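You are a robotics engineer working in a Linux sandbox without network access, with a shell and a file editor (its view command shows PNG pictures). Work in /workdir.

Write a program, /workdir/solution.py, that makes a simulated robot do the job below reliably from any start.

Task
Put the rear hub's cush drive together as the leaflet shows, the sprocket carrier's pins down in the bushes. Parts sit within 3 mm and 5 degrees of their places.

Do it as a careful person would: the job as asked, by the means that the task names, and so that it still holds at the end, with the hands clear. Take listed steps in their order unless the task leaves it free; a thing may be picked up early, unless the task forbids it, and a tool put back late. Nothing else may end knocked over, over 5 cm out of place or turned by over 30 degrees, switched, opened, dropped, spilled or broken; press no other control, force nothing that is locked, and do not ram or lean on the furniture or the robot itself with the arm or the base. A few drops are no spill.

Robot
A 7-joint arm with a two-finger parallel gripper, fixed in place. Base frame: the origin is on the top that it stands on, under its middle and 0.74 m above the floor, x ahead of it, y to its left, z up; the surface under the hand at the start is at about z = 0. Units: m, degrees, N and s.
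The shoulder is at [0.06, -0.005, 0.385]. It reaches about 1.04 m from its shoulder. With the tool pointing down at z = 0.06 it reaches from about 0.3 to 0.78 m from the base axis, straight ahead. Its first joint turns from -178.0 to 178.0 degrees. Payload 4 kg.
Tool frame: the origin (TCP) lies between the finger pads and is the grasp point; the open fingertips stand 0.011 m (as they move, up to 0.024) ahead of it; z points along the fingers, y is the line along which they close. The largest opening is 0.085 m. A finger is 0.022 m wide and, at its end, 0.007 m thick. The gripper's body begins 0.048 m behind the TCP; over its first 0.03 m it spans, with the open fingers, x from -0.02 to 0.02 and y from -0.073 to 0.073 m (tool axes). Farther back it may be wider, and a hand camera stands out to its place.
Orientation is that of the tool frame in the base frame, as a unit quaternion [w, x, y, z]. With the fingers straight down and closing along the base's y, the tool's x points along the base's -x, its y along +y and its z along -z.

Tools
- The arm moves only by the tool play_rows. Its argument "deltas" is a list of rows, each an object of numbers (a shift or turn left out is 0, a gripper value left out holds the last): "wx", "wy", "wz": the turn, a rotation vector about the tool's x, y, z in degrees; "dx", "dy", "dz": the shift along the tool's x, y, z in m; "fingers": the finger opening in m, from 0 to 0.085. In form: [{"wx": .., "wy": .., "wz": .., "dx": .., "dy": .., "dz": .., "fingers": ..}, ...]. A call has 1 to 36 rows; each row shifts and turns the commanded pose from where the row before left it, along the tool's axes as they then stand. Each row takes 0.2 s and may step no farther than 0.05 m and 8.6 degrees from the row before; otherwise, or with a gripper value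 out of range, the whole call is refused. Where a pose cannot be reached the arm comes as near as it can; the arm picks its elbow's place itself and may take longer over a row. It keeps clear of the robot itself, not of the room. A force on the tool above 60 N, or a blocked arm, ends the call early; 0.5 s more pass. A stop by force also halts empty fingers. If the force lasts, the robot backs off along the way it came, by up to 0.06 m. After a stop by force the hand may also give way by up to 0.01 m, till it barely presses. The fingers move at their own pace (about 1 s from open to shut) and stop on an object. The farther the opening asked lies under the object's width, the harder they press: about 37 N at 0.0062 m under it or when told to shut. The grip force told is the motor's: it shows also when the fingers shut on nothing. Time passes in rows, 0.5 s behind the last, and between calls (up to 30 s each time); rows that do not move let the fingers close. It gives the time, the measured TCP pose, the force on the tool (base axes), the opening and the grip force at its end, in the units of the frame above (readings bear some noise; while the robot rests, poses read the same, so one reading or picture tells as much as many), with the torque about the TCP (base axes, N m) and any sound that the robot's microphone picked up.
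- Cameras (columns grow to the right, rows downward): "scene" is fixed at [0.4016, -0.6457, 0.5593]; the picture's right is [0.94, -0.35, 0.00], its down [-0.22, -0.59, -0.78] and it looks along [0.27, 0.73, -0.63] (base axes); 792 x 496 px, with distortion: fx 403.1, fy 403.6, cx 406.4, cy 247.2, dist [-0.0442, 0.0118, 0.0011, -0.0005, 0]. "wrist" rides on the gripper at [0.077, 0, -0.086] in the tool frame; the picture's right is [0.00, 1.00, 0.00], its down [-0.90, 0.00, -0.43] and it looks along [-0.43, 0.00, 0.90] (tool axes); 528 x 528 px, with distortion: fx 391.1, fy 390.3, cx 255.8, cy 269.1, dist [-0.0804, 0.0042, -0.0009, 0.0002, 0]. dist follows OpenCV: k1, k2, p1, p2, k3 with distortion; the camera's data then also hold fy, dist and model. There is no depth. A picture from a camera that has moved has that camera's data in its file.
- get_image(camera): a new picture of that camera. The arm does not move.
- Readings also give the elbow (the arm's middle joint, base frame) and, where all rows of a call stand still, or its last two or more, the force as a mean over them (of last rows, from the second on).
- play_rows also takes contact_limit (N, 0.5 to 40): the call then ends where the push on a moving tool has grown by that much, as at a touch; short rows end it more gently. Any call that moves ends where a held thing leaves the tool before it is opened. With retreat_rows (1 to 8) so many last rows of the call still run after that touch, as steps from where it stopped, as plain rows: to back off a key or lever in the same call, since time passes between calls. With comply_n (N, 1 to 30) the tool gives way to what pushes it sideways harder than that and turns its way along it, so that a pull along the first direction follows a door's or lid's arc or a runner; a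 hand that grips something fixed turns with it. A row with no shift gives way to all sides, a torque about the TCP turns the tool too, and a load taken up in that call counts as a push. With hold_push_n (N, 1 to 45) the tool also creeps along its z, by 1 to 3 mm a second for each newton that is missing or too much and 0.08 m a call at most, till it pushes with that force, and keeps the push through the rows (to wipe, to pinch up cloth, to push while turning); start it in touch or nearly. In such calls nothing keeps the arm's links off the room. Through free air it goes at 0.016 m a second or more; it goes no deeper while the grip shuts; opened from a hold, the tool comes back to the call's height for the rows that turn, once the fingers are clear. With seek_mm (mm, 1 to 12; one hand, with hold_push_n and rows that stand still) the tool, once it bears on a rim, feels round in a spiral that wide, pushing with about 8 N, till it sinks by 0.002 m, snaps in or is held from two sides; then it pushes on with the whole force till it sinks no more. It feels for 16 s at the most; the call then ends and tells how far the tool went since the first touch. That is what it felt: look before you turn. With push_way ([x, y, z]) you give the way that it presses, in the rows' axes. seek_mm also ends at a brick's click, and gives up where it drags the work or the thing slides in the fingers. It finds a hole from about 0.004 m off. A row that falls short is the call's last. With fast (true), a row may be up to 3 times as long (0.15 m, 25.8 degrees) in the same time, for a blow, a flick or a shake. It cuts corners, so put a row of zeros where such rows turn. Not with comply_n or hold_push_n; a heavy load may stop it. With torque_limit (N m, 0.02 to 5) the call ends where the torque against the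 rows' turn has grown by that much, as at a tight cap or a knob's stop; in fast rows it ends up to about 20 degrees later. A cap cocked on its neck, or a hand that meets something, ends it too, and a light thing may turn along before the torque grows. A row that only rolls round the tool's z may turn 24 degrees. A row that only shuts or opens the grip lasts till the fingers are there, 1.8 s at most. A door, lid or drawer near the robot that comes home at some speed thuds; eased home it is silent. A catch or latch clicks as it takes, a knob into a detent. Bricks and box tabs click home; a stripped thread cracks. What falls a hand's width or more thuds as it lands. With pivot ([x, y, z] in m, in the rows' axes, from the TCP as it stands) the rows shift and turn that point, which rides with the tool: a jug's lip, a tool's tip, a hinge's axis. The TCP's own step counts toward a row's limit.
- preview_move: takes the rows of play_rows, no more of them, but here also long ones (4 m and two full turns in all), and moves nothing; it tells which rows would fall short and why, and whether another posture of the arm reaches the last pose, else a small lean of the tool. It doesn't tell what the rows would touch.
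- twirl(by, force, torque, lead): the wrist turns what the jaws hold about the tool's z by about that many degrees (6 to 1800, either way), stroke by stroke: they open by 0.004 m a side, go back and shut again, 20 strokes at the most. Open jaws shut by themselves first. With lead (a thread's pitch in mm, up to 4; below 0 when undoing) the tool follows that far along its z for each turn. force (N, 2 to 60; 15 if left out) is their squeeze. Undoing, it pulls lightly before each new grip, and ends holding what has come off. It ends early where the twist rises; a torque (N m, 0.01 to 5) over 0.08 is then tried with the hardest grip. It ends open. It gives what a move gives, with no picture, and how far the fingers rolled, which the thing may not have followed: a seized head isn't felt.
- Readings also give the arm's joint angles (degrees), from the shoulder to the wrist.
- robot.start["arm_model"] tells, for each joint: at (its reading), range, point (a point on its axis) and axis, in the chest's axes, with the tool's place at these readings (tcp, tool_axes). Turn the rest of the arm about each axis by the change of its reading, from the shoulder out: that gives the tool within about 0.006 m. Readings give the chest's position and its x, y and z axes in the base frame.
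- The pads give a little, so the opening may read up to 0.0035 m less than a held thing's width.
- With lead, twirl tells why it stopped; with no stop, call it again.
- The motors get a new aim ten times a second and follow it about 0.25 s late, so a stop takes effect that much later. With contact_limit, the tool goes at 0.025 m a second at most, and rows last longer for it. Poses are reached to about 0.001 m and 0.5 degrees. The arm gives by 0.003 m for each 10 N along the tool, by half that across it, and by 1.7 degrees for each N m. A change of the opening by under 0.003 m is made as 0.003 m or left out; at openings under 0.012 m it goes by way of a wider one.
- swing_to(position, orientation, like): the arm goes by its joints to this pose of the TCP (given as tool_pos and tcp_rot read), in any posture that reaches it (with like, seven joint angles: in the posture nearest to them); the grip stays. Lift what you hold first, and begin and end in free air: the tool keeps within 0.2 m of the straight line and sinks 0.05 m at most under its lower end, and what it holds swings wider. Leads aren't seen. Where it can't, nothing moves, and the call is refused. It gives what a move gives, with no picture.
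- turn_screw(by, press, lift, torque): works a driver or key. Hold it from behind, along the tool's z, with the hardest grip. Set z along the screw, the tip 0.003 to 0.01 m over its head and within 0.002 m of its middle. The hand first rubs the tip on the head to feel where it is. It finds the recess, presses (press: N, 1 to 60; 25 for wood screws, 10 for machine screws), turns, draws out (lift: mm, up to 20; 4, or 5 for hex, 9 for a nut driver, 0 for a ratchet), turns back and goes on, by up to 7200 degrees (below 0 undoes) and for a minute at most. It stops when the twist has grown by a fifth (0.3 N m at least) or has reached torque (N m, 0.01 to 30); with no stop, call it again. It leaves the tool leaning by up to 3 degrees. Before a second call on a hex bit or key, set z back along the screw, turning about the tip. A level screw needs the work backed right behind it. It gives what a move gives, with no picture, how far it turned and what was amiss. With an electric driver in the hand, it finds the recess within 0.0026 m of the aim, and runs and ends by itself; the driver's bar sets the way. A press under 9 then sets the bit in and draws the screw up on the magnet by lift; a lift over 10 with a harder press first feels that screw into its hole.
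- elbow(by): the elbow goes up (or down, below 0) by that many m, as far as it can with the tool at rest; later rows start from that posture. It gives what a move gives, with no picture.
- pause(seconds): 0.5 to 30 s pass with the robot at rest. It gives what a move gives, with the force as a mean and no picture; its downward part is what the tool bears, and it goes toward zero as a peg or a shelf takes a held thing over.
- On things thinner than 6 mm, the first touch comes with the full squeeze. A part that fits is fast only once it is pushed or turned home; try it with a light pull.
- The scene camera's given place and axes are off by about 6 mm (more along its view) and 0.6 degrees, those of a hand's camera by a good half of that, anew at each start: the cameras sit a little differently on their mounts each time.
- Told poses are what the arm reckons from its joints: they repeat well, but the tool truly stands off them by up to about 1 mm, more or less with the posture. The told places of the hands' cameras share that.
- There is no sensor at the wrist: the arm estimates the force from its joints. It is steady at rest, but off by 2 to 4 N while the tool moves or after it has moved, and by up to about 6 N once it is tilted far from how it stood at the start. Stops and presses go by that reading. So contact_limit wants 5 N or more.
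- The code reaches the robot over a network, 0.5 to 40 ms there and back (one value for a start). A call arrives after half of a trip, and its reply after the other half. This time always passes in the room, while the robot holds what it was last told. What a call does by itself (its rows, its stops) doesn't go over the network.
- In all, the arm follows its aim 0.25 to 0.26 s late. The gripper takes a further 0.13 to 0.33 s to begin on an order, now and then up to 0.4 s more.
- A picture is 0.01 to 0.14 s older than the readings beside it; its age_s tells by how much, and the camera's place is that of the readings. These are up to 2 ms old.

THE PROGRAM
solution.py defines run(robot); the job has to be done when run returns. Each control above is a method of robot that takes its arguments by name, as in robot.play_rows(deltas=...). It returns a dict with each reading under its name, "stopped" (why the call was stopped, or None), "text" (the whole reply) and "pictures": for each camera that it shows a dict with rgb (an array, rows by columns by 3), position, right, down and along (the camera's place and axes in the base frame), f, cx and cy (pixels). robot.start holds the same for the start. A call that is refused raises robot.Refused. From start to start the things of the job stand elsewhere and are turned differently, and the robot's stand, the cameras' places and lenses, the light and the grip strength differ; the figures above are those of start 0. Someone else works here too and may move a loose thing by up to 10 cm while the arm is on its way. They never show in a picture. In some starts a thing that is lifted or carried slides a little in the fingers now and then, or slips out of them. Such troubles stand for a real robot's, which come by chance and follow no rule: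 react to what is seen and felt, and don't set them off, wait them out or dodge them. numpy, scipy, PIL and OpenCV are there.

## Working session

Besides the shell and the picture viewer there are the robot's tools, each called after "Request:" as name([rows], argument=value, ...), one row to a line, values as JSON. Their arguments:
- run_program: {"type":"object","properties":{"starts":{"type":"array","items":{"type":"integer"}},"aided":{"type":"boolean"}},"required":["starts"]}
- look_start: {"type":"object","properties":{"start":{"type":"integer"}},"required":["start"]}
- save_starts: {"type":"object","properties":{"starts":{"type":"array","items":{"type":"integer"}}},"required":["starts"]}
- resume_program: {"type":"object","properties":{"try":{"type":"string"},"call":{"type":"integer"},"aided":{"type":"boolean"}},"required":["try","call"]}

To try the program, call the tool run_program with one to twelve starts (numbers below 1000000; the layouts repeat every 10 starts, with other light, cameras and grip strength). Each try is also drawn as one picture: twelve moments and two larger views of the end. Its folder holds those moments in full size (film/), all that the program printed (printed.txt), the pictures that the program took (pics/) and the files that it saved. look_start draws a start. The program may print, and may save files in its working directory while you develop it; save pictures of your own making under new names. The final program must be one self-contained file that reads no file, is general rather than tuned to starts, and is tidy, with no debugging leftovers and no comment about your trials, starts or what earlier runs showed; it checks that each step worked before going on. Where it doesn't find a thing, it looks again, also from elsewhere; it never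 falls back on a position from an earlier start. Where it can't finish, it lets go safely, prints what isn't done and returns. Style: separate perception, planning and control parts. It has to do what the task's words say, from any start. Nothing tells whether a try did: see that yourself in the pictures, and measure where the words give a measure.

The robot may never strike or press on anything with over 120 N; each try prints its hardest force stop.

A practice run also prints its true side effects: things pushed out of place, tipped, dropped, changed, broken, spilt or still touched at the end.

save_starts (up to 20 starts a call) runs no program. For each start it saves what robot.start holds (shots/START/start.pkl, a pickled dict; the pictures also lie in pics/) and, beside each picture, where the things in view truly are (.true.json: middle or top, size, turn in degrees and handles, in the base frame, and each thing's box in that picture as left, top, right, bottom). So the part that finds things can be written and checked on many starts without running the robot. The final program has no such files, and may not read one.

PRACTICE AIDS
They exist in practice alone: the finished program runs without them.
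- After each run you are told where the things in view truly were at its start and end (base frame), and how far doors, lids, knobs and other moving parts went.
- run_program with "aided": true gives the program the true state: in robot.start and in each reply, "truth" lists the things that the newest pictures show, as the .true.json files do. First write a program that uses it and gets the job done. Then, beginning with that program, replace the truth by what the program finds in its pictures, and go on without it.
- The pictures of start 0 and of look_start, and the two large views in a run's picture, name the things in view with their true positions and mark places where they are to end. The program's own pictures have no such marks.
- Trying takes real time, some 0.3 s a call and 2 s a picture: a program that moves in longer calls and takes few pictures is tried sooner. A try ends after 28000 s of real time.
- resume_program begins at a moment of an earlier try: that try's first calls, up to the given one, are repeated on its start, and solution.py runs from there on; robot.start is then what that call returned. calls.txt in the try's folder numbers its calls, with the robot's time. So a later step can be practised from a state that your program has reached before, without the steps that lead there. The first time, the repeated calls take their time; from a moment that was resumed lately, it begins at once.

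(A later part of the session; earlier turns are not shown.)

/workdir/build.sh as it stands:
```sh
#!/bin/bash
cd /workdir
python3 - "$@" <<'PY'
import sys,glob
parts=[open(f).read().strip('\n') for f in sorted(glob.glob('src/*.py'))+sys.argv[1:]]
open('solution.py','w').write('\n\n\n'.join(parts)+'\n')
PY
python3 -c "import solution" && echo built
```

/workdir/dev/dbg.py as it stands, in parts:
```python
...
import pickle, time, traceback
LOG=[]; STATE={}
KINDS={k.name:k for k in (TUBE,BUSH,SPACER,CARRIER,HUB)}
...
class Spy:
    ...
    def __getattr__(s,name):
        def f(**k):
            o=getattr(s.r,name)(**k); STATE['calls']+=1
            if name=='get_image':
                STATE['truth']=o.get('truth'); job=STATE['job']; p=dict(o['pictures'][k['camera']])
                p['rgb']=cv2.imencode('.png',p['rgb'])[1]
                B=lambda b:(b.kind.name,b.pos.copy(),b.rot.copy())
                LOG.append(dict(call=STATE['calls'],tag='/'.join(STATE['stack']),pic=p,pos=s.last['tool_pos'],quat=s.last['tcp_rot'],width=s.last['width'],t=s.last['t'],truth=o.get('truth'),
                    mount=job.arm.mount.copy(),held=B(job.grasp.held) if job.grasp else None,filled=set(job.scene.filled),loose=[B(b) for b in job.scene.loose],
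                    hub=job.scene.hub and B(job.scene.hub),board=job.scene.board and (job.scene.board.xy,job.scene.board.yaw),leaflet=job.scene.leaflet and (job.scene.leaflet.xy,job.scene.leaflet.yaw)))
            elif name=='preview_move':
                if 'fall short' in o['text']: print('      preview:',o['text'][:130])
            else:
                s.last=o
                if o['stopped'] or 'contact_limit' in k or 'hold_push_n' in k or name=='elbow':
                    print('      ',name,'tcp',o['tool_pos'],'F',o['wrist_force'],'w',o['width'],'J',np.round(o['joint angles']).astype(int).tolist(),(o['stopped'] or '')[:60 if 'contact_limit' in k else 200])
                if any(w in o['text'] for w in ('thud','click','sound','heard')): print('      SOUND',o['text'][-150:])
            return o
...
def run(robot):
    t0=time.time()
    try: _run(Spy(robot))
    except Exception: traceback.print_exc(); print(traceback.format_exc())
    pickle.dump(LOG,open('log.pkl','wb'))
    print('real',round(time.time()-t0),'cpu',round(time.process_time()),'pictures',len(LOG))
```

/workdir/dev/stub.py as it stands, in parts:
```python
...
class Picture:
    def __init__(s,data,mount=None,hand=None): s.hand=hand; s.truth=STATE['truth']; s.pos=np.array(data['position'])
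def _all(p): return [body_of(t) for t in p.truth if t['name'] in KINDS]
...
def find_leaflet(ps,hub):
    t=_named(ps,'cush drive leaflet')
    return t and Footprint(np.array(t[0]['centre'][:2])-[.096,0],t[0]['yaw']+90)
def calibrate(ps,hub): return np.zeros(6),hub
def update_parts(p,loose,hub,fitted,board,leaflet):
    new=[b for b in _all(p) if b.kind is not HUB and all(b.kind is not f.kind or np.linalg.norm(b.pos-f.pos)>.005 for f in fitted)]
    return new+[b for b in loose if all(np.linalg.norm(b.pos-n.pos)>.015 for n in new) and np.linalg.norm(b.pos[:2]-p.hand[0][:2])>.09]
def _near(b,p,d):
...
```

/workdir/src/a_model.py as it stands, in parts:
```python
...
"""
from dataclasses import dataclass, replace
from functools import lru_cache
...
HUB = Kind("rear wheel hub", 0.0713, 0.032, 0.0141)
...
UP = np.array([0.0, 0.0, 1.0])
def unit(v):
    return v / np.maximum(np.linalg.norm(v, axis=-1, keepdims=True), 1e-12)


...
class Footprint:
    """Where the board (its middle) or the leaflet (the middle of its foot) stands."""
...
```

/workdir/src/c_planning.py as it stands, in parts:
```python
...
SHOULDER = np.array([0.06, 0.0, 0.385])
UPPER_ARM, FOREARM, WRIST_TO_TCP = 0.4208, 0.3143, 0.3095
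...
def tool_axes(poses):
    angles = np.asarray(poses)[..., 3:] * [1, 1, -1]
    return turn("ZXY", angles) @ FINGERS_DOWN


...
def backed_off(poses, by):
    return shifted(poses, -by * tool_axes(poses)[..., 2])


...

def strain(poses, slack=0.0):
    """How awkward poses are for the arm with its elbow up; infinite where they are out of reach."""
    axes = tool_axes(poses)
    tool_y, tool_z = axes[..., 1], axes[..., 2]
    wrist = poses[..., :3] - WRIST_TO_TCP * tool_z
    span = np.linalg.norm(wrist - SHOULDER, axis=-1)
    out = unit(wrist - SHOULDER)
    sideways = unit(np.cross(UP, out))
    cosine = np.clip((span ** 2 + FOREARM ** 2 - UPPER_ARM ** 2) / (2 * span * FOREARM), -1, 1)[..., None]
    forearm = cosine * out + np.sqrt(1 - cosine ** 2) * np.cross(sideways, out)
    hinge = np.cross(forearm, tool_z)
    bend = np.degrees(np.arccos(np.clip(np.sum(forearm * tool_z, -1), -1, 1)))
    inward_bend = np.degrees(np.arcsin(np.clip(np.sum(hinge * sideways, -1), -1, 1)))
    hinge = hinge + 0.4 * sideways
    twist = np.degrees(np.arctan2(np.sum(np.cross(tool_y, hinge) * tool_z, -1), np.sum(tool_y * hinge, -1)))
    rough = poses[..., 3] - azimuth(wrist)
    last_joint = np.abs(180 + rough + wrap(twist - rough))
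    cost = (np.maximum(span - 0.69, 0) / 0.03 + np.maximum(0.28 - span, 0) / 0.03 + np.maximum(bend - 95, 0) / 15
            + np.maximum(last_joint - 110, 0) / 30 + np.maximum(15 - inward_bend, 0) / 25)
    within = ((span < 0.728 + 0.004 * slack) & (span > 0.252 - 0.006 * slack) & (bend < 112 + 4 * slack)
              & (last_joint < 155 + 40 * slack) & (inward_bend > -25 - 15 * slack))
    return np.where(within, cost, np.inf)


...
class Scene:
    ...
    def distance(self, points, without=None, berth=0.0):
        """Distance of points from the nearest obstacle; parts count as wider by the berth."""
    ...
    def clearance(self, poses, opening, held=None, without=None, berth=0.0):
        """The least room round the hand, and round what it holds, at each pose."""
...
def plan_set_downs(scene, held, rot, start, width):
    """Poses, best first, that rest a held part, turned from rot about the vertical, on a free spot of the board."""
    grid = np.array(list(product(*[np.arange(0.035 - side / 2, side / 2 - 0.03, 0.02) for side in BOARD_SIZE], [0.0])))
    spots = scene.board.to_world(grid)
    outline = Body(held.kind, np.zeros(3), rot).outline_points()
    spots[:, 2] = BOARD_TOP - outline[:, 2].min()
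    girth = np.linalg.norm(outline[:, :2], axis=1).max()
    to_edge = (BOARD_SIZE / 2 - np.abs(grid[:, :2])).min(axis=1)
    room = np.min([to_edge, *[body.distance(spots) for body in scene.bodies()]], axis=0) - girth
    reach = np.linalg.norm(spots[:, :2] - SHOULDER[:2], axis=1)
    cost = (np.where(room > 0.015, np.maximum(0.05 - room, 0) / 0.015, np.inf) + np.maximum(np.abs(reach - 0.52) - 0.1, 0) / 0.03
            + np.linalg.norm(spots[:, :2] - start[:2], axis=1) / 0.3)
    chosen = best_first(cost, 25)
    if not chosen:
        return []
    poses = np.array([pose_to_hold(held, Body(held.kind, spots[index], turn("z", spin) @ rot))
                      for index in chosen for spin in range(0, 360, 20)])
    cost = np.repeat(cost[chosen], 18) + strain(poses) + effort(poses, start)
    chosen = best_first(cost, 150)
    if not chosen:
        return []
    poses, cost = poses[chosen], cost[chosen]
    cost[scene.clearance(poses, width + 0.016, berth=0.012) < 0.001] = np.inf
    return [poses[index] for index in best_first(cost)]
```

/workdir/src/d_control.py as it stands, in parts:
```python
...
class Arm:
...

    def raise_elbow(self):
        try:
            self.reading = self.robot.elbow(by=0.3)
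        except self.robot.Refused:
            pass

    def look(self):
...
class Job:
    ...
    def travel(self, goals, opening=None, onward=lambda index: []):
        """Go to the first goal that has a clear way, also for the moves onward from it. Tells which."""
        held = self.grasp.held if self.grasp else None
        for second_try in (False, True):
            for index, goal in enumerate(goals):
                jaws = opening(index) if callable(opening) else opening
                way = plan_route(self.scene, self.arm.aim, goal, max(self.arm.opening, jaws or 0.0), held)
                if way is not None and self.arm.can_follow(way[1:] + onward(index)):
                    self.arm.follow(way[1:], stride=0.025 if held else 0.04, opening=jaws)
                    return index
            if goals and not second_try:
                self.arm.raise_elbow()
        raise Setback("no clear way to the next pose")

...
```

```bash
cd /workdir && head -30 runs/009_start2/printed.txt; cat runs/009_start2/calls.txt | cut -c1-200 | head -30; python3 - <<'E'
import pickle
L=pickle.load(open('runs/009_start2/log.pkl','rb'))
for l in L: print(l['call'],l['pos'],[t['name'] for t in l['truth']])
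E
```

```text
[0s c0] find_bench
      preview: would fall short: row 2 (row 2: the arm would meet the robot's body; short by 0.34 m and 0.0 degrees; another posture of the arm r
      preview: would fall short: row 2 (row 2: the arm would meet the robot's body; short by 0.334 m and 7.0 degrees; another posture of the arm 
      preview: would fall short: row 2 (row 2: the arm would meet the robot's body; short by 0.34 m and 7.0 degrees; another posture of the arm r
      preview: would fall short: row 2 (row 2: the arm would meet the robot's body; short by 0.333 m and 14.0 degrees; another posture of the arm
      preview: would fall short: row 2 (row 2: the arm would meet the robot's body; short by 0.333 m and 13.0 degrees; another posture of the arm
      preview: would fall short: row 2 (row 2: the arm would meet the robot's body; short by 0.32 m and 21.0 degrees; another posture of the arm 
      preview: would fall short: row 2 (row 2: the arm would meet the robot's body; short by 0.339 m and 21.0 degrees; another posture of the arm
      preview: would fall short: row 2, 3 (row 2: the arm would meet the robot's body; short by 0.061 m and 5.0 degrees; another posture of the a
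       elbow tcp [0.4158, 0.209, 0.447] F [0.0, 0.0, -0.2] w 0.0851 J [8, 17, -24, 80, -1, 86, 104] 
      preview: would fall short: row 2 (row 2: the arm would meet the robot's body; short by 0.34 m and 0.0 degrees; another posture of the arm r
      preview: would fall short: row 2 (row 2: the arm would meet the robot's body; short by 0.334 m and 7.0 degrees; another posture of the arm 
      preview: would fall short: row 2 (row 2: the arm would meet the robot's body; short by 0.34 m and 7.0 degrees; another posture of the arm r
      preview: would fall short: row 2 (row 2: the arm would meet the robot's body; short by 0.327 m and 14.0 degrees; another posture of the arm
      preview: would fall short: row 2 (row 2: the arm would meet the robot's body; short by 0.333 m and 13.0 degrees; another posture of the arm
      preview: would fall short: row 2 (row 2: the arm would meet the robot's body; short by 0.32 m and 21.0 degrees; another posture of the arm 
      preview: would fall short: row 2 (row 2: the arm would meet the robot's body; short by 0.339 m and 21.0 degrees; another posture of the arm
      preview: would fall short: row 2, 3 (row 2: the arm would meet the robot's body; short by 0.079 m and 7.0 degrees; another posture of the a
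      preview: would fall short: row 4, 5, 6, 7 (row 4: the arm would meet the robot's body; short by 0.082 m and 17.0 degrees; another posture o
      preview: would fall short: row 4, 5, 6, 7, 8 (row 4: the arm would meet the robot's body; short by 0.019 m and 4.0 degrees; another posture
       elbow tcp [0.4686, -0.0684, 0.4473] F [-0.5, 1.4, -0.1] w 0.0851 J [-20, 16, -6, 81, -6, 85, 105] 
      preview: would fall short: row 4, 5, 6, 7 (row 4: the arm would meet the robot's body; short by 0.082 m and 17.0 degrees; another posture o
      preview: would fall short: row 4, 5, 6, 7, 8 (row 4: the arm would meet the robot's body; short by 0.019 m and 4.0 degrees; another posture
Not done: the hub, its board and the leaflet were not found.
[25s c44] withdraw
real 60 cpu 1 pictures 7
1 1.7 s play_rows
2 1.8 s preview_move
3 4.5 s play_rows
4 4.5 s get_image
5 4.5 s preview_move
6 6.2 s play_rows
7 6.2 s get_image
8 6.3 s preview_move
9 8.0 s play_rows
10 8.0 s get_image
11 8.0 s preview_move
12 12.3 s play_rows
13 12.3 s get_image
14 12.4 s preview_move
15 16.5 s play_rows
16 16.5 s get_image
17 16.5 s preview_move
18 16.5 s preview_move
19 16.6 s preview_move
20 16.6 s preview_move
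21 16.6 s preview_move
22 16.6 s preview_move
23 16.6 s preview_move
24 16.6 s preview_move
25 17.9 s elbow
26 17.9 s preview_move
27 17.9 s preview_move
28 17.9 s preview_move
29 17.9 s preview_move
30 18.0 s preview_move
4 [0.2358, 0.4112, 0.4742] ['brass distance tube', 'cush bush', 'cush bush', 'cush bush', 'cush bush', 'cush bush', 'sprocket carrier', 'black axle spacer']
7 [0.202, 0.3995, 0.4471] ['brass distance tube', 'cush bush', 'cush bush', 'cush bush', 'cush bush', 'cush bush', 'sprocket carrier', 'black axle spacer', 'rear wheel hub', 'rear hub board']
10 [0.2364, 0.4119, 0.4734] ['brass distance tube', 'cush bush', 'cush bush', 'cush bush', 'cush bush', 'cush bush', 'sprocket carrier', 'black axle spacer']
13 [-0.0848, 0.4159, 0.4466] ['brass distance tube', 'cush bush', 'cush bush', 'cush bush', 'cush bush', 'cush bush', 'sprocket carrier', 'black axle spacer']
16 [0.4155, 0.2082, 0.447] ['brass distance tube', 'cush bush', 'cush bush', 'cush bush', 'cush bush', 'cush bush', 'sprocket carrier', 'black axle spacer', 'cush drive leaflet']
36 [0.4687, -0.0685, 0.4471] ['brass distance tube', 'cush bush', 'cush bush', 'cush bush', 'cush bush', 'cush bush', 'sprocket carrier', 'black axle spacer', 'orange t-shirt']
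44 [0.3304, -0.317, 0.4476] ['brass distance tube', 'cush bush', 'cush bush', 'cush bush', 'cush bush', 'cush bush', 'sprocket carrier', 'black axle spacer']
```

```bash
cd /workdir && python3 - <<'E'
p='dev/stub.py'; s=open(p).read()
s=s.replace("s.truth=STATE['truth']; s.pos=np.array(data['position'])","""s.pos=np.array(data['position']); st=STATE.setdefault('static',{}); st.update({t['name']:t for t in STATE['truth'] if t['name'] in (HUB.name,'cush drive leaflet')}); s.truth=[t for t in STATE['truth'] if t['name'] not in st]+list(st.values())""")
s=s.replace("return t and Footprint(np.array(t[0]['centre'][:2])-[.096,0],t[0]['yaw']+90)","return Footprint(np.array(t[0]['centre'][:2])-[.096,0],t[0]['yaw']+90) if t else Footprint(hub.pos[:2]+[.211,0],0)")
s=s.replace("return new+[b for b in loose if all(np.linalg.norm(b.pos-n.pos)>.015 for n in new) and np.linalg.norm(b.pos[:2]-p.hand[0][:2])>.09]","return new")
open(p,'w').write(s)
E
./build.sh dev/dbg.py dev/stub.py
```

```text
built
```

Request:
run_program(starts=[2], aided=true)

```text
start 2: the program ran to its end; ended at 318 s after 210 calls; force stops 0; side effects: none; picture: runs/010_start2/film.png
truly, at the start (base frame, m): brass distance tube middle [0.382, 0.534, 0.031], turned 87.0 degrees; cush bush middle [0.057, 0.529, 0.015], turned 93.0 degrees; cush bush middle [0.066, 0.696, 0.015], turned -89.0 degrees; cush bush middle [0.419, 0.704, 0.015], turned 87.0 degrees; cush bush middle [0.192, 0.59, 0.027], turned 101.0 degrees; cush bush middle [0.263, 0.651, 0.027], turned 27.0 degrees; sprocket carrier middle [0.24, 0.23, 0.037], turned -90.0 degrees; black axle spacer middle [0.366, 0.285, 0.03], turned -126.0 degrees; cush drive leaflet middle [0.513, 0.42, 0.133], turned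 -90.0 degrees; rear hub board middle [0.24, 0.43, 0.006], turned -90.0 degrees; rear wheel hub middle [0.205, 0.43, 0.028], turned -90.0 degrees
truly, at the end (base frame, m): brass distance tube middle [0.205, 0.43, 0.043], turned 87.0 degrees; sprocket carrier middle [0.205, 0.43, 0.061], turned -90.0 degrees; black axle spacer middle [0.205, 0.43, 0.08], turned -126.0 degrees; rear wheel hub middle [0.205, 0.43, 0.028], turned -90.0 degrees; rear hub board middle [0.24, 0.43, 0.006], turned -90.0 degrees; cush drive leaflet middle [0.513, 0.42, 0.133], turned -90.0 degrees
0.0514] F [-0.4, -0.4, 1.5] w 0.0456 J [70, 66, -20, 66, 24, 51, -94] 
[187s c125] insert 4
      in hand [ 0.2  0.5 -0.2] tilt 0
       play_rows tcp [0.1668, 0.4026, 0.0677] F [-0.7, -0.5, 1.0] w 0.0296 J [65, 48, -15, 112, 29, 23, -102] 
[199s c132] is_seated 4
[199s c133] search 
[199s c133] pick bush[419.0, 704.0, 15.0]t90.0 stand
       play_rows tcp [0.4053, 0.7031, 0.0318] F [-1.3, -0.2, 0.8] w 0.0456 J [82, 90, 10, 27, 41, 61, -108] 
       play_rows tcp [0.4045, 0.7037, 0.0662] F [-0.8, -1.9, 0.0] w 0.0 J [82, 86, 10, 29, 41, 62, -107] stopped in row 5: the held thing left the tool; the commanded pose is now the measured one
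Looking again: the arm stopped short (stopped in row 5: the held thing left the tool; the commanded pose is now the measured one).
[211s c141] recover [0.404, 0.704, 0.066]
[219s c146]  search 
[219s c146] search 
[219s c146] pick bush[416.0, 706.0, 15.0]t90.0 stand
       play_rows tcp [0.4017, 0.7038, 0.0321] F [-2.3, -0.6, 1.1] w 0.0464 J [83, 88, 13, 30, 39, 58, -108] 
[231s c154] set_down
      in hand [0.7 0.7 1.5] tilt 180
       play_rows tcp [0.3039, 0.5519, 0.042] F [-0.1, -1.1, 0.2] w 0.0301 J [25, 78, -40, 78, -7, 35, -77] stopped in row 6: the force on the tool changed by as much a
[245s c161] search 
[245s c161] pick bush[291.0, 564.2, 26.6]t0.1 fit
       play_rows tcp [0.2895, 0.5646, 0.0509] F [0.0, 0.2, 1.6] w 0.0467 J [63, 64, -10, 68, 12, 48, -105] 
[256s c169] insert 5
      in hand [ 0.3  0.1 -1.1] tilt 180
       play_rows tcp [0.2196, 0.3854, 0.0683] F [-0.9, -0.8, 0.7] w 0.0301 J [62, 47, -7, 113, 15, 20, -111] 
[268s c176] is_seated 5
[268s c177] search 
[268s c177] pick carrier[240.0, 230.0, 37.0]t0.0 fit
       play_rows tcp [0.24, 0.2299, 0.0694] F [-0.6, 0.5, 0.7] w 0.0656 J [51, 43, -1, 136, 18, 2, -100] 
[280s c185] insert 6
      in hand [-0.3  0.1  6.3] tilt 0
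       play_rows tcp [0.2049, 0.4297, 0.1006] F [0.0, -0.8, -3.5] w 0.0496 J [65, 46, -10, 105, 14, 30, -114] stopped in row 9: the force on the tool changed by as much a
[292s c192] is_seated 6
[292s c193] search 
[292s c193] pick spacer[366.0, 285.0, 30.0]t0.0 fit
       play_rows tcp [0.3659, 0.2847, 0.0571] F [0.0, -0.9, 1.4] w 0.0477 J [37, 49, -8, 112, 18, 20, -90] 
[303s c201] insert 7
      in hand [-0.1 -0.3 -0.7] tilt 0
       play_rows tcp [0.2048, 0.4299, 0.1109] F [0.1, -1.5, 0.3] w 0.0307 J [65, 44, -10, 105, 13, 32, -113] 
[315s c208] is_seated 7
The cush drive is together.
[315s c209] withdraw
real 419 cpu 3 pictures 51
```

```bash
cd /workdir && head -62 runs/010_start2/printed.txt | cut -c1-190
```

```text
[0s c0] find_bench
[11s c7] calibrate_camera
[24s c19] search 
[27s c22] search 
[27s c22] pick tube[382.0, 534.0, 31.0]t0.0 fit
       play_rows tcp [0.3818, 0.534, 0.0579] F [0.4, -0.8, 1.6] w 0.0424 J [39, 74, -49, 64, 54, 64, 47] 
[39s c30] insert 0
      in hand [-0.8 -0.4 -0.7] tilt 0
       play_rows tcp [0.2045, 0.4306, 0.07] F [0.6, -1.1, 3.4] w 0.0259 J [43, 60, -46, 104, 62, 45, 12] 
[50s c37] is_seated 0
[50s c38] search 
[50s c38] pick bush[192.0, 590.0, 27.0]t0.0 fit
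       play_rows tcp [0.1923, 0.5901, 0.0513] F [-0.1, -0.8, 1.9] w 0.0461 J [56, 74, -49, 68, 55, 61, 26] 
[62s c46] insert 1
      in hand [ 0.4 -0.1 -0.3] tilt 0
       play_rows tcp [0.252, 0.4299, 0.0686] F [0.6, -1.0, 1.2] w 0.0301 J [38, 62, -47, 100, 61, 48, 20] 
[73s c53] is_seated 1
[73s c54] search 
[73s c54] pick bush[263.0, 651.0, 27.0]t0.0 fit
       play_rows tcp [0.2626, 0.6512, 0.0511] F [0.1, -0.3, 1.1] w 0.0456 J [60, 81, -49, 43, 52, 71, 43] 
[84s c62] insert 2
      in hand [-0.3 -0.3 -0.2] tilt 0
       play_rows tcp [0.2196, 0.4753, 0.0681] F [0.3, -0.4, 0.7] w 0.0301 J [44, 64, -47, 94, 59, 50, 18] 
[95s c69] is_seated 2
[95s c70] search 
[95s c70] pick bush[57.0, 529.0, 15.0]t90.0 stand
       play_rows tcp [0.0438, 0.5284, 0.0314] F [-2.4, -0.5, 0.9] w 0.0456 J [93, 75, -36, 78, 75, 78, 24] 
[109s c78] set_down
      in hand [-0.2 -0.6 -0.3] tilt 0
       play_rows tcp [0.2062, 0.6001, 0.0411] F [0.9, -1.9, 2.1] w 0.0296 J [32, 101, -78, 52, 36, 68, 93] stopped in row 6: the force on the tool changed by as much a
[122s c85] search 
[122s c85] pick bush[190.2, 605.2, 26.7]t0.2 fit
       play_rows tcp [0.1905, 0.6065, 0.0511] F [0.5, -0.2, 1.6] w 0.0461 J [57, 76, -52, 64, 58, 65, 56] 
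[134s c93] insert 3
      in hand [-0.7 -0.3 -0.3] tilt 0
       play_rows tcp [0.1669, 0.4581, 0.0684] F [0.4, 0.0, 1.1] w 0.0301 J [47, 64, -50, 100, 64, 50, 37] 
[145s c100] is_seated 3
[145s c101] search 
[145s c101] pick bush[66.0, 696.0, 15.0]t90.0 stand
       play_rows tcp [0.0539, 0.694, 0.0326] F [-1.2, 0.0, 1.6] w 0.0461 J [94, 85, -37, 39, 73, 78, 50] 
[158s c109] set_down
      in hand [-0.1 -0.  -0.5] tilt 0
       play_rows tcp [0.1521, 0.6069, 0.0395] F [-2.5, -1.9, 2.0] w 0.0301 J [108, 87, 9, 45, 44, 80, -132] stopped in row 6: the force on the tool changed by as much a
[175s c117] search 
[175s c117] pick bush[170.0, 605.0, 27.2]t0.1 fit
       play_rows tcp [0.1699, 0.6051, 0.0514] F [-0.4, -0.4, 1.5] w 0.0456 J [70, 66, -20, 66, 24, 51, -94] 
[187s c125] insert 4
      in hand [ 0.2  0.5 -0.2] tilt 0
       play_rows tcp [0.1668, 0.4026, 0.0677] F [-0.7, -0.5, 1.0] w 0.0296 J [65, 48, -15, 112, 29, 23, -102] 
[199s c132] is_seated 4
[199s c133] search 
[199s c133] pick bush[419.0, 704.0, 15.0]t90.0 stand
       play_rows tcp [0.4053, 0.7031, 0.0318] F [-1.3, -0.2, 0.8] w 0.0456 J [82, 90, 10, 27, 41, 61, -108] 
       play_rows tcp [0.4045, 0.7037, 0.0662] F [-0.8, -1.9, 0.0] w 0.0 J [82, 86, 10, 29, 41, 62, -107] stopped in row 5: the held thing left the tool; the commanded pose is now the measure
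Looking again: the arm stopped short (stopped in row 5: the held thing left the tool; the commanded pose is now the measured one).
[211s c141] recover [0.404, 0.704, 0.066]
[219s c146]  search 
[219s c146] search 
[219s c146] pick bush[416.0, 706.0, 15.0]t90.0 stand
       play_rows tcp [0.4017, 0.7038, 0.0321] F [-2.3, -0.6, 1.1] w 0.0464 J [83, 88, 13, 30, 39, 58, -108] 
[231s c154] set_down
      in hand [0.7 0.7 1.5] tilt 180
```

View /workdir/runs/010_start2/film.png

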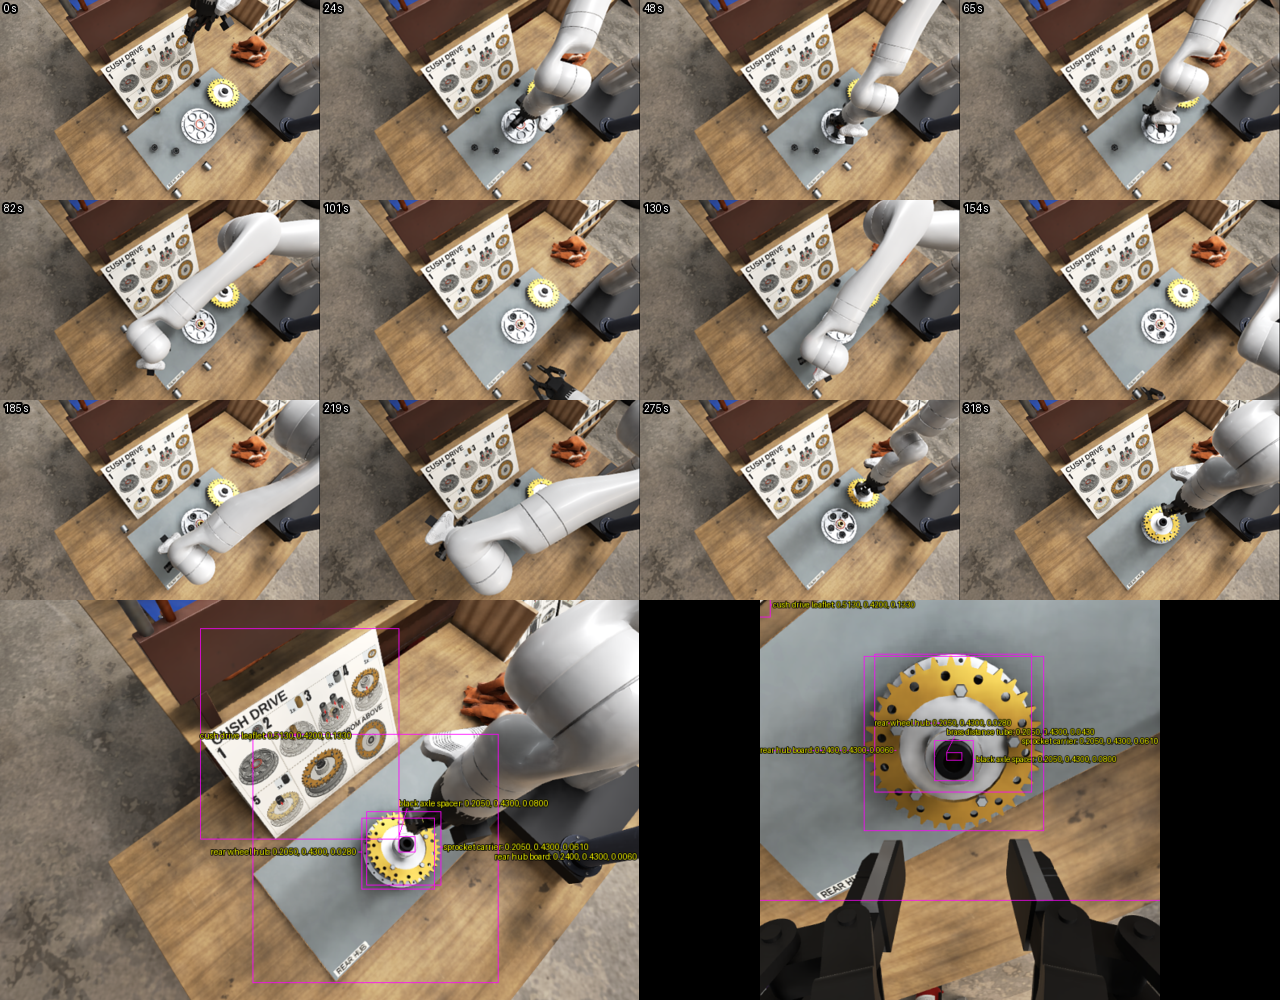

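```bash
cd /workdir && cat > dev/sheet.py <<'E'
import pickle,sys,cv2,numpy as np
L=pickle.load(open(sys.argv[1]+'/log.pkl','rb')); idx=eval(sys.argv[2]); S=int(sys.argv[3]) if len(sys.argv)>3 else 400; C=1600//S
ims=[]
for i in idx:
    l=L[i]; im=cv2.resize(cv2.imdecode(l['pic']['rgb'],1)[...,::-1],(S,S),interpolation=cv2.INTER_AREA).copy()
    cv2.putText(im,f"{i} {l['tag']}",(4,14),0,.45,(0,255,0),1); ims.append(im)
while len(ims)%C: ims.append(ims[0]*0)
cv2.imwrite('pics/sheet.png',np.vstack([np.hstack(ims[i:i+C]) for i in range(0,len(ims),C)]))
E
python3 dev/sheet.py runs/010_start2 "range(0,20)" 320
```

```text
(no output)
```

View /workdir/pics/sheet.png

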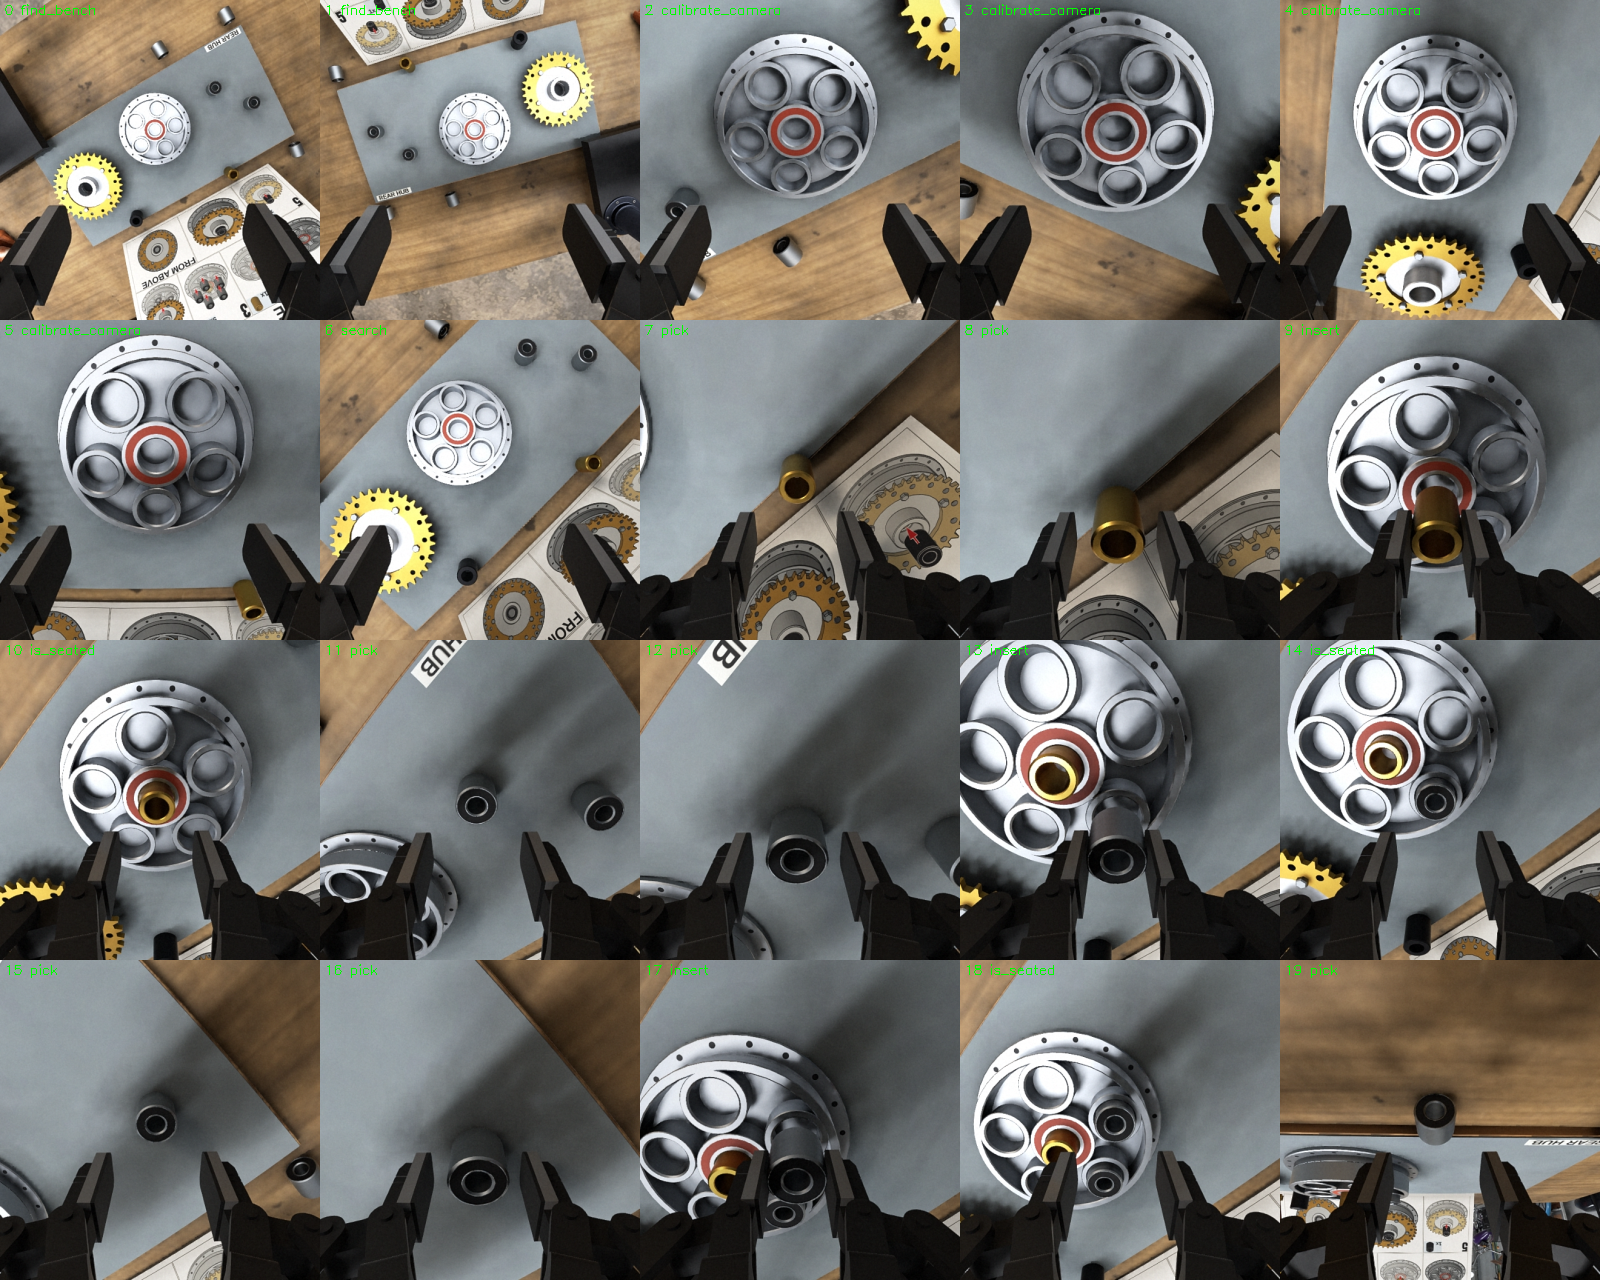

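```bash
cd /workdir && python3 dev/sheet.py runs/010_start2 "[19,20,21,22,26,27,28,29,33,34,35,36,37,38,39,40,43,44,45,46,47,48,49,50]" 266
```

```text
(no output)
```

View /workdir/pics/sheet.png

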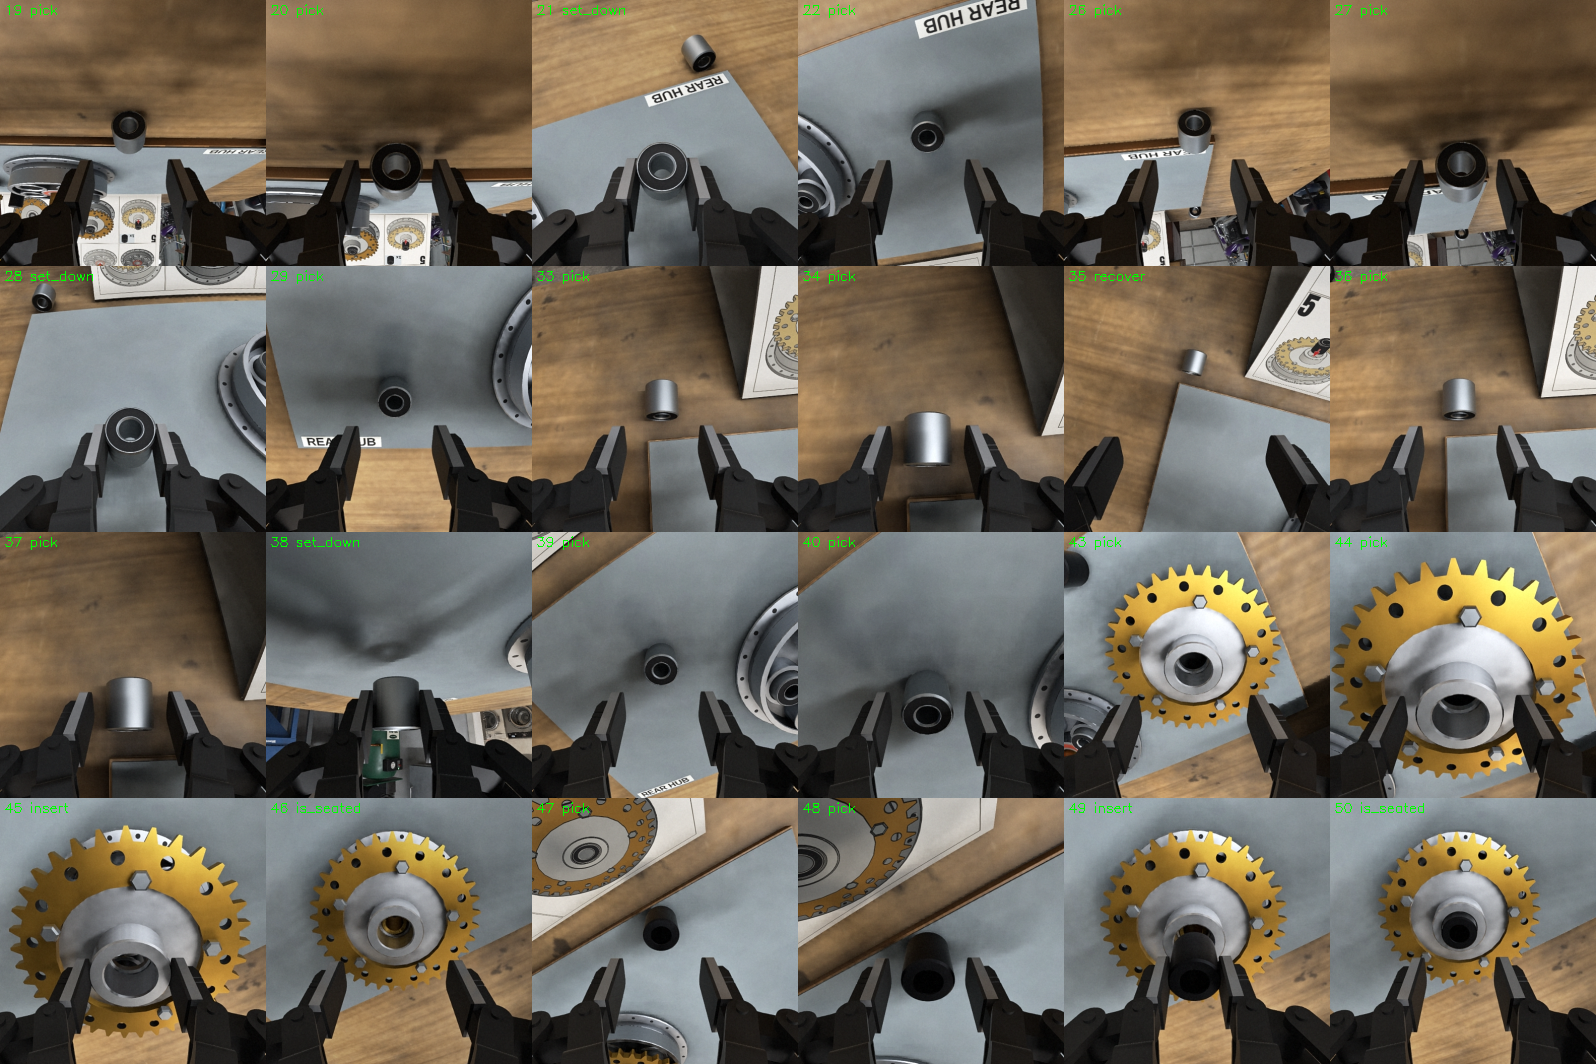

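```bash
cd /workdir && python3 - <<'E'
p='src/c_planning.py'; s=open(p).read()
s=s.replace('''def strain(poses, slack=0.0):
    """How awkward poses are for the arm with its elbow up; infinite where they are out of reach."""
    axes = tool_axes(poses)
    tool_y, tool_z = axes[..., 1], axes[..., 2]
    wrist = poses[..., :3] - WRIST_TO_TCP * tool_z
    span = np.linalg.norm(wrist - SHOULDER, axis=-1)
    out = unit(wrist - SHOULDER)
    sideways = unit(np.cross(UP, out))
    cosine = np.clip((span ** 2 + FOREARM ** 2 - UPPER_ARM ** 2) / (2 * span * FOREARM), -1, 1)[..., None]
    forearm = cosine * out + np.sqrt(1 - cosine ** 2) * np.cross(sideways, out)
''','''def elbow_and_wrist(poses):
    """Where the arm's middle joints are with the elbow at its highest."""
    wrist = backed_off(poses, WRIST_TO_TCP)[..., :3]
    span = np.linalg.norm(wrist - SHOULDER, axis=-1, keepdims=True)
    out = (wrist - SHOULDER) / span
    cosine = np.clip((span ** 2 + FOREARM ** 2 - UPPER_ARM ** 2) / (2 * span * FOREARM), -1, 1)
    return wrist - FOREARM * (cosine * out + np.sqrt(1 - cosine ** 2) * np.cross(unit(np.cross(UP, out)), out)), wrist


def strain(poses, slack=0.0):
    """How awkward poses are for the arm with its elbow up; infinite where they are out of reach."""
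    axes = tool_axes(poses)
    tool_y, tool_z = axes[..., 1], axes[..., 2]
    elbow, wrist = elbow_and_wrist(poses)
    span = np.linalg.norm(wrist - SHOULDER, axis=-1)
    sideways = unit(np.cross(UP, wrist - SHOULDER))
    forearm = unit(wrist - elbow)
''')
s=s.replace('''    cost[scene.clearance(poses, width + 0.016, berth=0.012) < 0.001] = np.inf
''','''    cost += np.maximum(0.12 - scene.distance(elbow_and_wrist(poses)[1]), 0) / 0.03
    cost[scene.clearance(poses, width + 0.016, berth=0.012) < 0.001] = np.inf
''')
open(p,'w').write(s)
p='src/d_control.py'; s=open(p).read()
s=s.replace('''    def raise_elbow(self):
        try:
            self.reading = self.robot.elbow(by=0.3)
        except self.robot.Refused:
            pass
''','''    def raise_elbow(self, allowed_sag):
        """Bring the elbow back up, away from the bench, if it has drifted down."""
        sag = elbow_and_wrist(self.aim)[0][2] - self.reading["elbow"][2]
        if sag > allowed_sag:
            with suppress(self.robot.Refused):
                self.reading = self.robot.elbow(by=float(sag))
''')
s=s.replace('''        for second_try in (False, True):
            for index''','''        for allowed_sag in (0.04, 0.005):
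            self.arm.raise_elbow(allowed_sag)
            for index''')
s=s.replace('''            if goals and not second_try:
                self.arm.raise_elbow()
''','')
open(p,'w').write(s)
p='src/a_model.py'; s=open(p).read()
s=s.replace("from dataclasses","from contextlib import suppress\nfrom dataclasses")
open(p,'w').write(s)
p='dev/dbg.py'; s=open(p).read()
s=s.replace("LOG=[]; STATE={}","""LOG=[]; STATE={}; TRACE=[]; _print=print
def print(*a):
    s=' '.join(map(str,a)); TRACE.append(s)
    if s[:1] not in '[ ': _print(f"[c{STATE['calls']}]",s[:110])""")
s=s.replace("    pickle.dump(LOG,open('log.pkl','wb'))","    pickle.dump(LOG,open('log.pkl','wb')); open('trace.txt','w').write('\\n'.join(TRACE)+'\\n')")
s=s.replace("traceback.print_exc(); print(traceback.format_exc())","_print(traceback.format_exc())")
s=s.replace(",'J',np.round",",'E',o['elbow'][2],'J',np.round")
open(p,'w').write(s)
E
./build.sh dev/dbg.py dev/stub.py
```

```text
built
```

Request:
run_program(starts=[101,103,104,107,108,109], aided=true)

```text
start 101: the program ran to its end; ended at 252 s after 171 calls; force stops 0; side effects: none; picture: runs/011_start101/film.png
truly, at the start (base frame, m): brass distance tube middle [0.402, 0.596, 0.031], turned -109.0 degrees; cush bush middle [0.224, 0.635, 0.027], turned -112.0 degrees; cush bush middle [0.465, 0.703, 0.015], turned -88.0 degrees; cush bush middle [0.211, 0.704, 0.027], turned -132.0 degrees; cush bush middle [0.176, 0.565, 0.027], turned 112.0 degrees; cush bush middle [0.365, 0.64, 0.027], turned -90.0 degrees; sprocket carrier middle [0.315, 0.209, 0.037], turned -172.0 degrees; black axle spacer middle [0.336, 0.578, 0.03], turned -8.0 degrees; rear wheel hub middle [0.255, 0.43, 0.028], turned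 -90.0 degrees; rear hub board middle [0.29, 0.43, 0.006], turned -90.0 degrees; cush drive leaflet middle [0.56, 0.456, 0.133], turned -89.0 degrees
truly, at the end (base frame, m): brass distance tube middle [0.255, 0.43, 0.043], turned -109.0 degrees; sprocket carrier middle [0.255, 0.43, 0.061], turned -161.0 degrees; black axle spacer middle [0.255, 0.43, 0.08], turned -8.0 degrees; rear wheel hub middle [0.255, 0.43, 0.028], turned -90.0 degrees; rear hub board middle [0.29, 0.43, 0.006], turned -90.0 degrees; cush drive leaflet middle [0.56, 0.456, 0.133], turned -89.0 degrees
[c170] The cush drive is together.
[c171] real 343 cpu 3 pictures 42

start 103: the program ran to its end; ended at 345 s after 219 calls; force stops 0; side effects: none; picture: runs/011_start103/film.png
truly, at the start (base frame, m): brass distance tube middle [0.454, 0.377, 0.013], turned 90.0 degrees; cush bush middle [0.308, 0.753, 0.015], turned -179.0 degrees; cush bush middle [0.191, 0.604, 0.027], turned -117.0 degrees; cush bush middle [0.377, 0.692, 0.027], turned 123.0 degrees; cush bush middle [0.123, 0.55, 0.015], turned 90.0 degrees; cush bush middle [0.365, 0.64, 0.027], turned -90.0 degrees; sprocket carrier middle [0.377, 0.191, 0.037], turned 177.0 degrees; black axle spacer middle [0.382, 0.373, 0.03], turned 25.0 degrees; rear wheel hub middle [0.255, 0.43, 0.028], turned -90.0 degrees; rear hub board middle [0.29, 0.43, 0.006], turned -90.0 degrees
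truly, at the end (base frame, m): brass distance tube middle [0.255, 0.43, 0.043], turned -48.0 degrees; sprocket carrier middle [0.256, 0.43, 0.061], turned -162.0 degrees; black axle spacer middle [0.256, 0.43, 0.08], turned 23.0 degrees; rear wheel hub middle [0.255, 0.43, 0.028], turned -90.0 degrees; rear hub board middle [0.29, 0.43, 0.006], turned -90.0 degrees; cush drive leaflet middle [0.571, 0.43, 0.133], turned -90.0 degrees
[c97] Looking again: the arm stopped short (stopped in row 10: the held thing left the tool; the commanded pose is n
[c218] The cush drive is together.
[c219] real 467 cpu 4 pictures 52

start 104: the program ran to its end; ended at 258 s after 175 calls; force stops 0; side effects: none; picture: runs/011_start104/film.png
truly, at the start (base frame, m): brass distance tube middle [0.379, 0.557, 0.031], turned 23.0 degrees; cush bush middle [0.127, 0.555, 0.027], turned -5.0 degrees; cush bush middle [0.152, 0.717, 0.027], turned -65.0 degrees; cush bush middle [0.278, 0.694, 0.027], turned 38.0 degrees; cush bush middle [0.345, 0.755, 0.015], turned 3.0 degrees; cush bush middle [0.358, 0.651, 0.027], turned 167.0 degrees; sprocket carrier middle [0.291, 0.168, 0.037], turned -107.0 degrees; black axle spacer middle [0.335, 0.429, 0.03], turned 63.0 degrees; cush drive leaflet middle [0.512, 0.428, 0.133], turned -90.0 degrees; rear hub board middle [0.24, 0.43, 0.006], turned -90.0 degrees
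truly, at the end (base frame, m): brass distance tube middle [0.205, 0.43, 0.043], turned 23.0 degrees; sprocket carrier middle [0.205, 0.431, 0.061], turned -90.0 degrees; black axle spacer middle [0.205, 0.431, 0.08], turned 66.0 degrees; rear wheel hub middle [0.205, 0.43, 0.028], turned -90.0 degrees; rear hub board middle [0.24, 0.43, 0.006], turned -90.0 degrees; cush drive leaflet middle [0.512, 0.428, 0.133], turned -90.0 degrees
[c174] The cush drive is together.
[c175] real 363 cpu 3 pictures 44

start 107: the program ran to its end; ended at 290 s after 203 calls; force stops 0; side effects: none; picture: runs/011_start107/film.png
truly, at the start (base frame, m): brass distance tube middle [0.311, 0.344, 0.031], turned 32.0 degrees; cush bush middle [0.189, 0.709, 0.027], turned 78.0 degrees; cush bush middle [0.088, 0.695, 0.027], turned 150.0 degrees; cush bush middle [0.158, 0.602, 0.027], turned -178.0 degrees; cush bush middle [0.254, 0.809, 0.015], turned -3.0 degrees; cush bush middle [0.265, 0.69, 0.027], turned -90.0 degrees; sprocket carrier middle [0.19, 0.28, 0.037], turned -90.0 degrees; black axle spacer middle [0.316, 0.452, 0.03], turned -80.0 degrees; cush drive leaflet middle [0.459, 0.507, 0.133], turned -91.0 degrees
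truly, at the end (base frame, m): brass distance tube middle [0.155, 0.48, 0.043], turned 31.0 degrees; cush bush middle [0.169, 0.436, 0.039], turned 143.0 degrees; sprocket carrier middle [0.154, 0.481, 0.061], turned -90.0 degrees; black axle spacer middle [0.155, 0.481, 0.08], turned -81.0 degrees; rear wheel hub middle [0.155, 0.48, 0.028], turned -90.0 degrees; rear hub board middle [0.19, 0.48, 0.006], turned -90.0 degrees; cush drive leaflet middle [0.459, 0.507, 0.133], turned -91.0 degrees
[c119] Looking again: the arm stopped short (stopped in row 25: the held thing left the tool; the commanded pose is n
[c132] Looking again: the arm stopped short (stopped in row 5: the held thing left the tool; the commanded pose is no
[c161] Looking again: the arm stopped short (stopped in row 8: the held thing left the tool; the commanded pose is no
[c202] The cush drive is together.
[c203] real 399 cpu 3 pictures 51

start 108: the program ran to its end; ended at 357 s after 218 calls; force stops 0; side effects: none; picture: runs/011_start108/film.png
truly, at the start (base frame, m): brass distance tube middle [0.354, 0.614, 0.013], turned 90.0 degrees; cush bush middle [0.019, 0.692, 0.015], turned 88.0 degrees; cush bush middle [0.182, 0.567, 0.027], turned -55.0 degrees; cush bush middle [0.121, 0.71, 0.027], turned -111.0 degrees; cush bush middle [0.114, 0.601, 0.027], turned -25.0 degrees; cush bush middle [0.265, 0.64, 0.027], turned -90.0 degrees; sprocket carrier middle [0.242, 0.151, 0.036], turned 106.0 degrees; black axle spacer middle [0.354, 0.335, 0.015], turned 89.0 degrees; rear wheel hub middle [0.155, 0.43, 0.028], turned -90.0 degrees; rear hub board middle [0.19, 0.43, 0.006], turned -90.0 degrees
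truly, at the end (base frame, m): brass distance tube middle [0.155, 0.43, 0.043], turned 69.0 degrees; sprocket carrier middle [0.156, 0.43, 0.061], turned 126.0 degrees; black axle spacer middle [0.155, 0.43, 0.08], turned -53.0 degrees; rear wheel hub middle [0.155, 0.43, 0.028], turned -90.0 degrees; rear hub board middle [0.19, 0.43, 0.006], turned -90.0 degrees; cush drive leaflet middle [0.472, 0.43, 0.133], turned -90.0 degrees
[c113] Looking again: the arm stopped short (stopped in row 11: the held thing left the tool; the commanded pose is n
[c217] The cush drive is together.
[c218] real 485 cpu 5 pictures 51

start 109: the program ran to its end; ended at 276 s after 183 calls; force stops 0; side effects: none; picture: runs/011_start109/film.png
truly, at the start (base frame, m): brass distance tube middle [0.422, 0.539, 0.031], turned 18.0 degrees; cush bush middle [0.244, 0.807, 0.015], turned -4.0 degrees; cush bush middle [0.167, 0.609, 0.027], turned 119.0 degrees; cush bush middle [0.319, 0.765, 0.027], turned 177.0 degrees; cush bush middle [0.151, 0.723, 0.027], turned -162.0 degrees; cush bush middle [0.314, 0.69, 0.027], turned -103.0 degrees; sprocket carrier middle [0.29, 0.28, 0.037], turned -90.0 degrees; black axle spacer middle [0.454, 0.307, 0.015], turned 89.0 degrees; cush drive leaflet middle [0.571, 0.48, 0.133], turned -90.0 degrees; rear wheel hub middle [0.255, 0.48, 0.028], turned -90.0 degrees; rear hub board middle [0.29, 0.48, 0.006], turned -90.0 degrees
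truly, at the end (base frame, m): brass distance tube middle [0.255, 0.48, 0.043], turned 19.0 degrees; sprocket carrier middle [0.254, 0.481, 0.061], turned -90.0 degrees; black axle spacer middle [0.254, 0.481, 0.08], turned -38.0 degrees; rear wheel hub middle [0.255, 0.48, 0.028], turned -90.0 degrees; rear hub board middle [0.29, 0.48, 0.006], turned -90.0 degrees; cush drive leaflet middle [0.571, 0.48, 0.133], turned -90.0 degrees
[c182] The cush drive is together.
[c183] real 399 cpu 3 pictures 45
```

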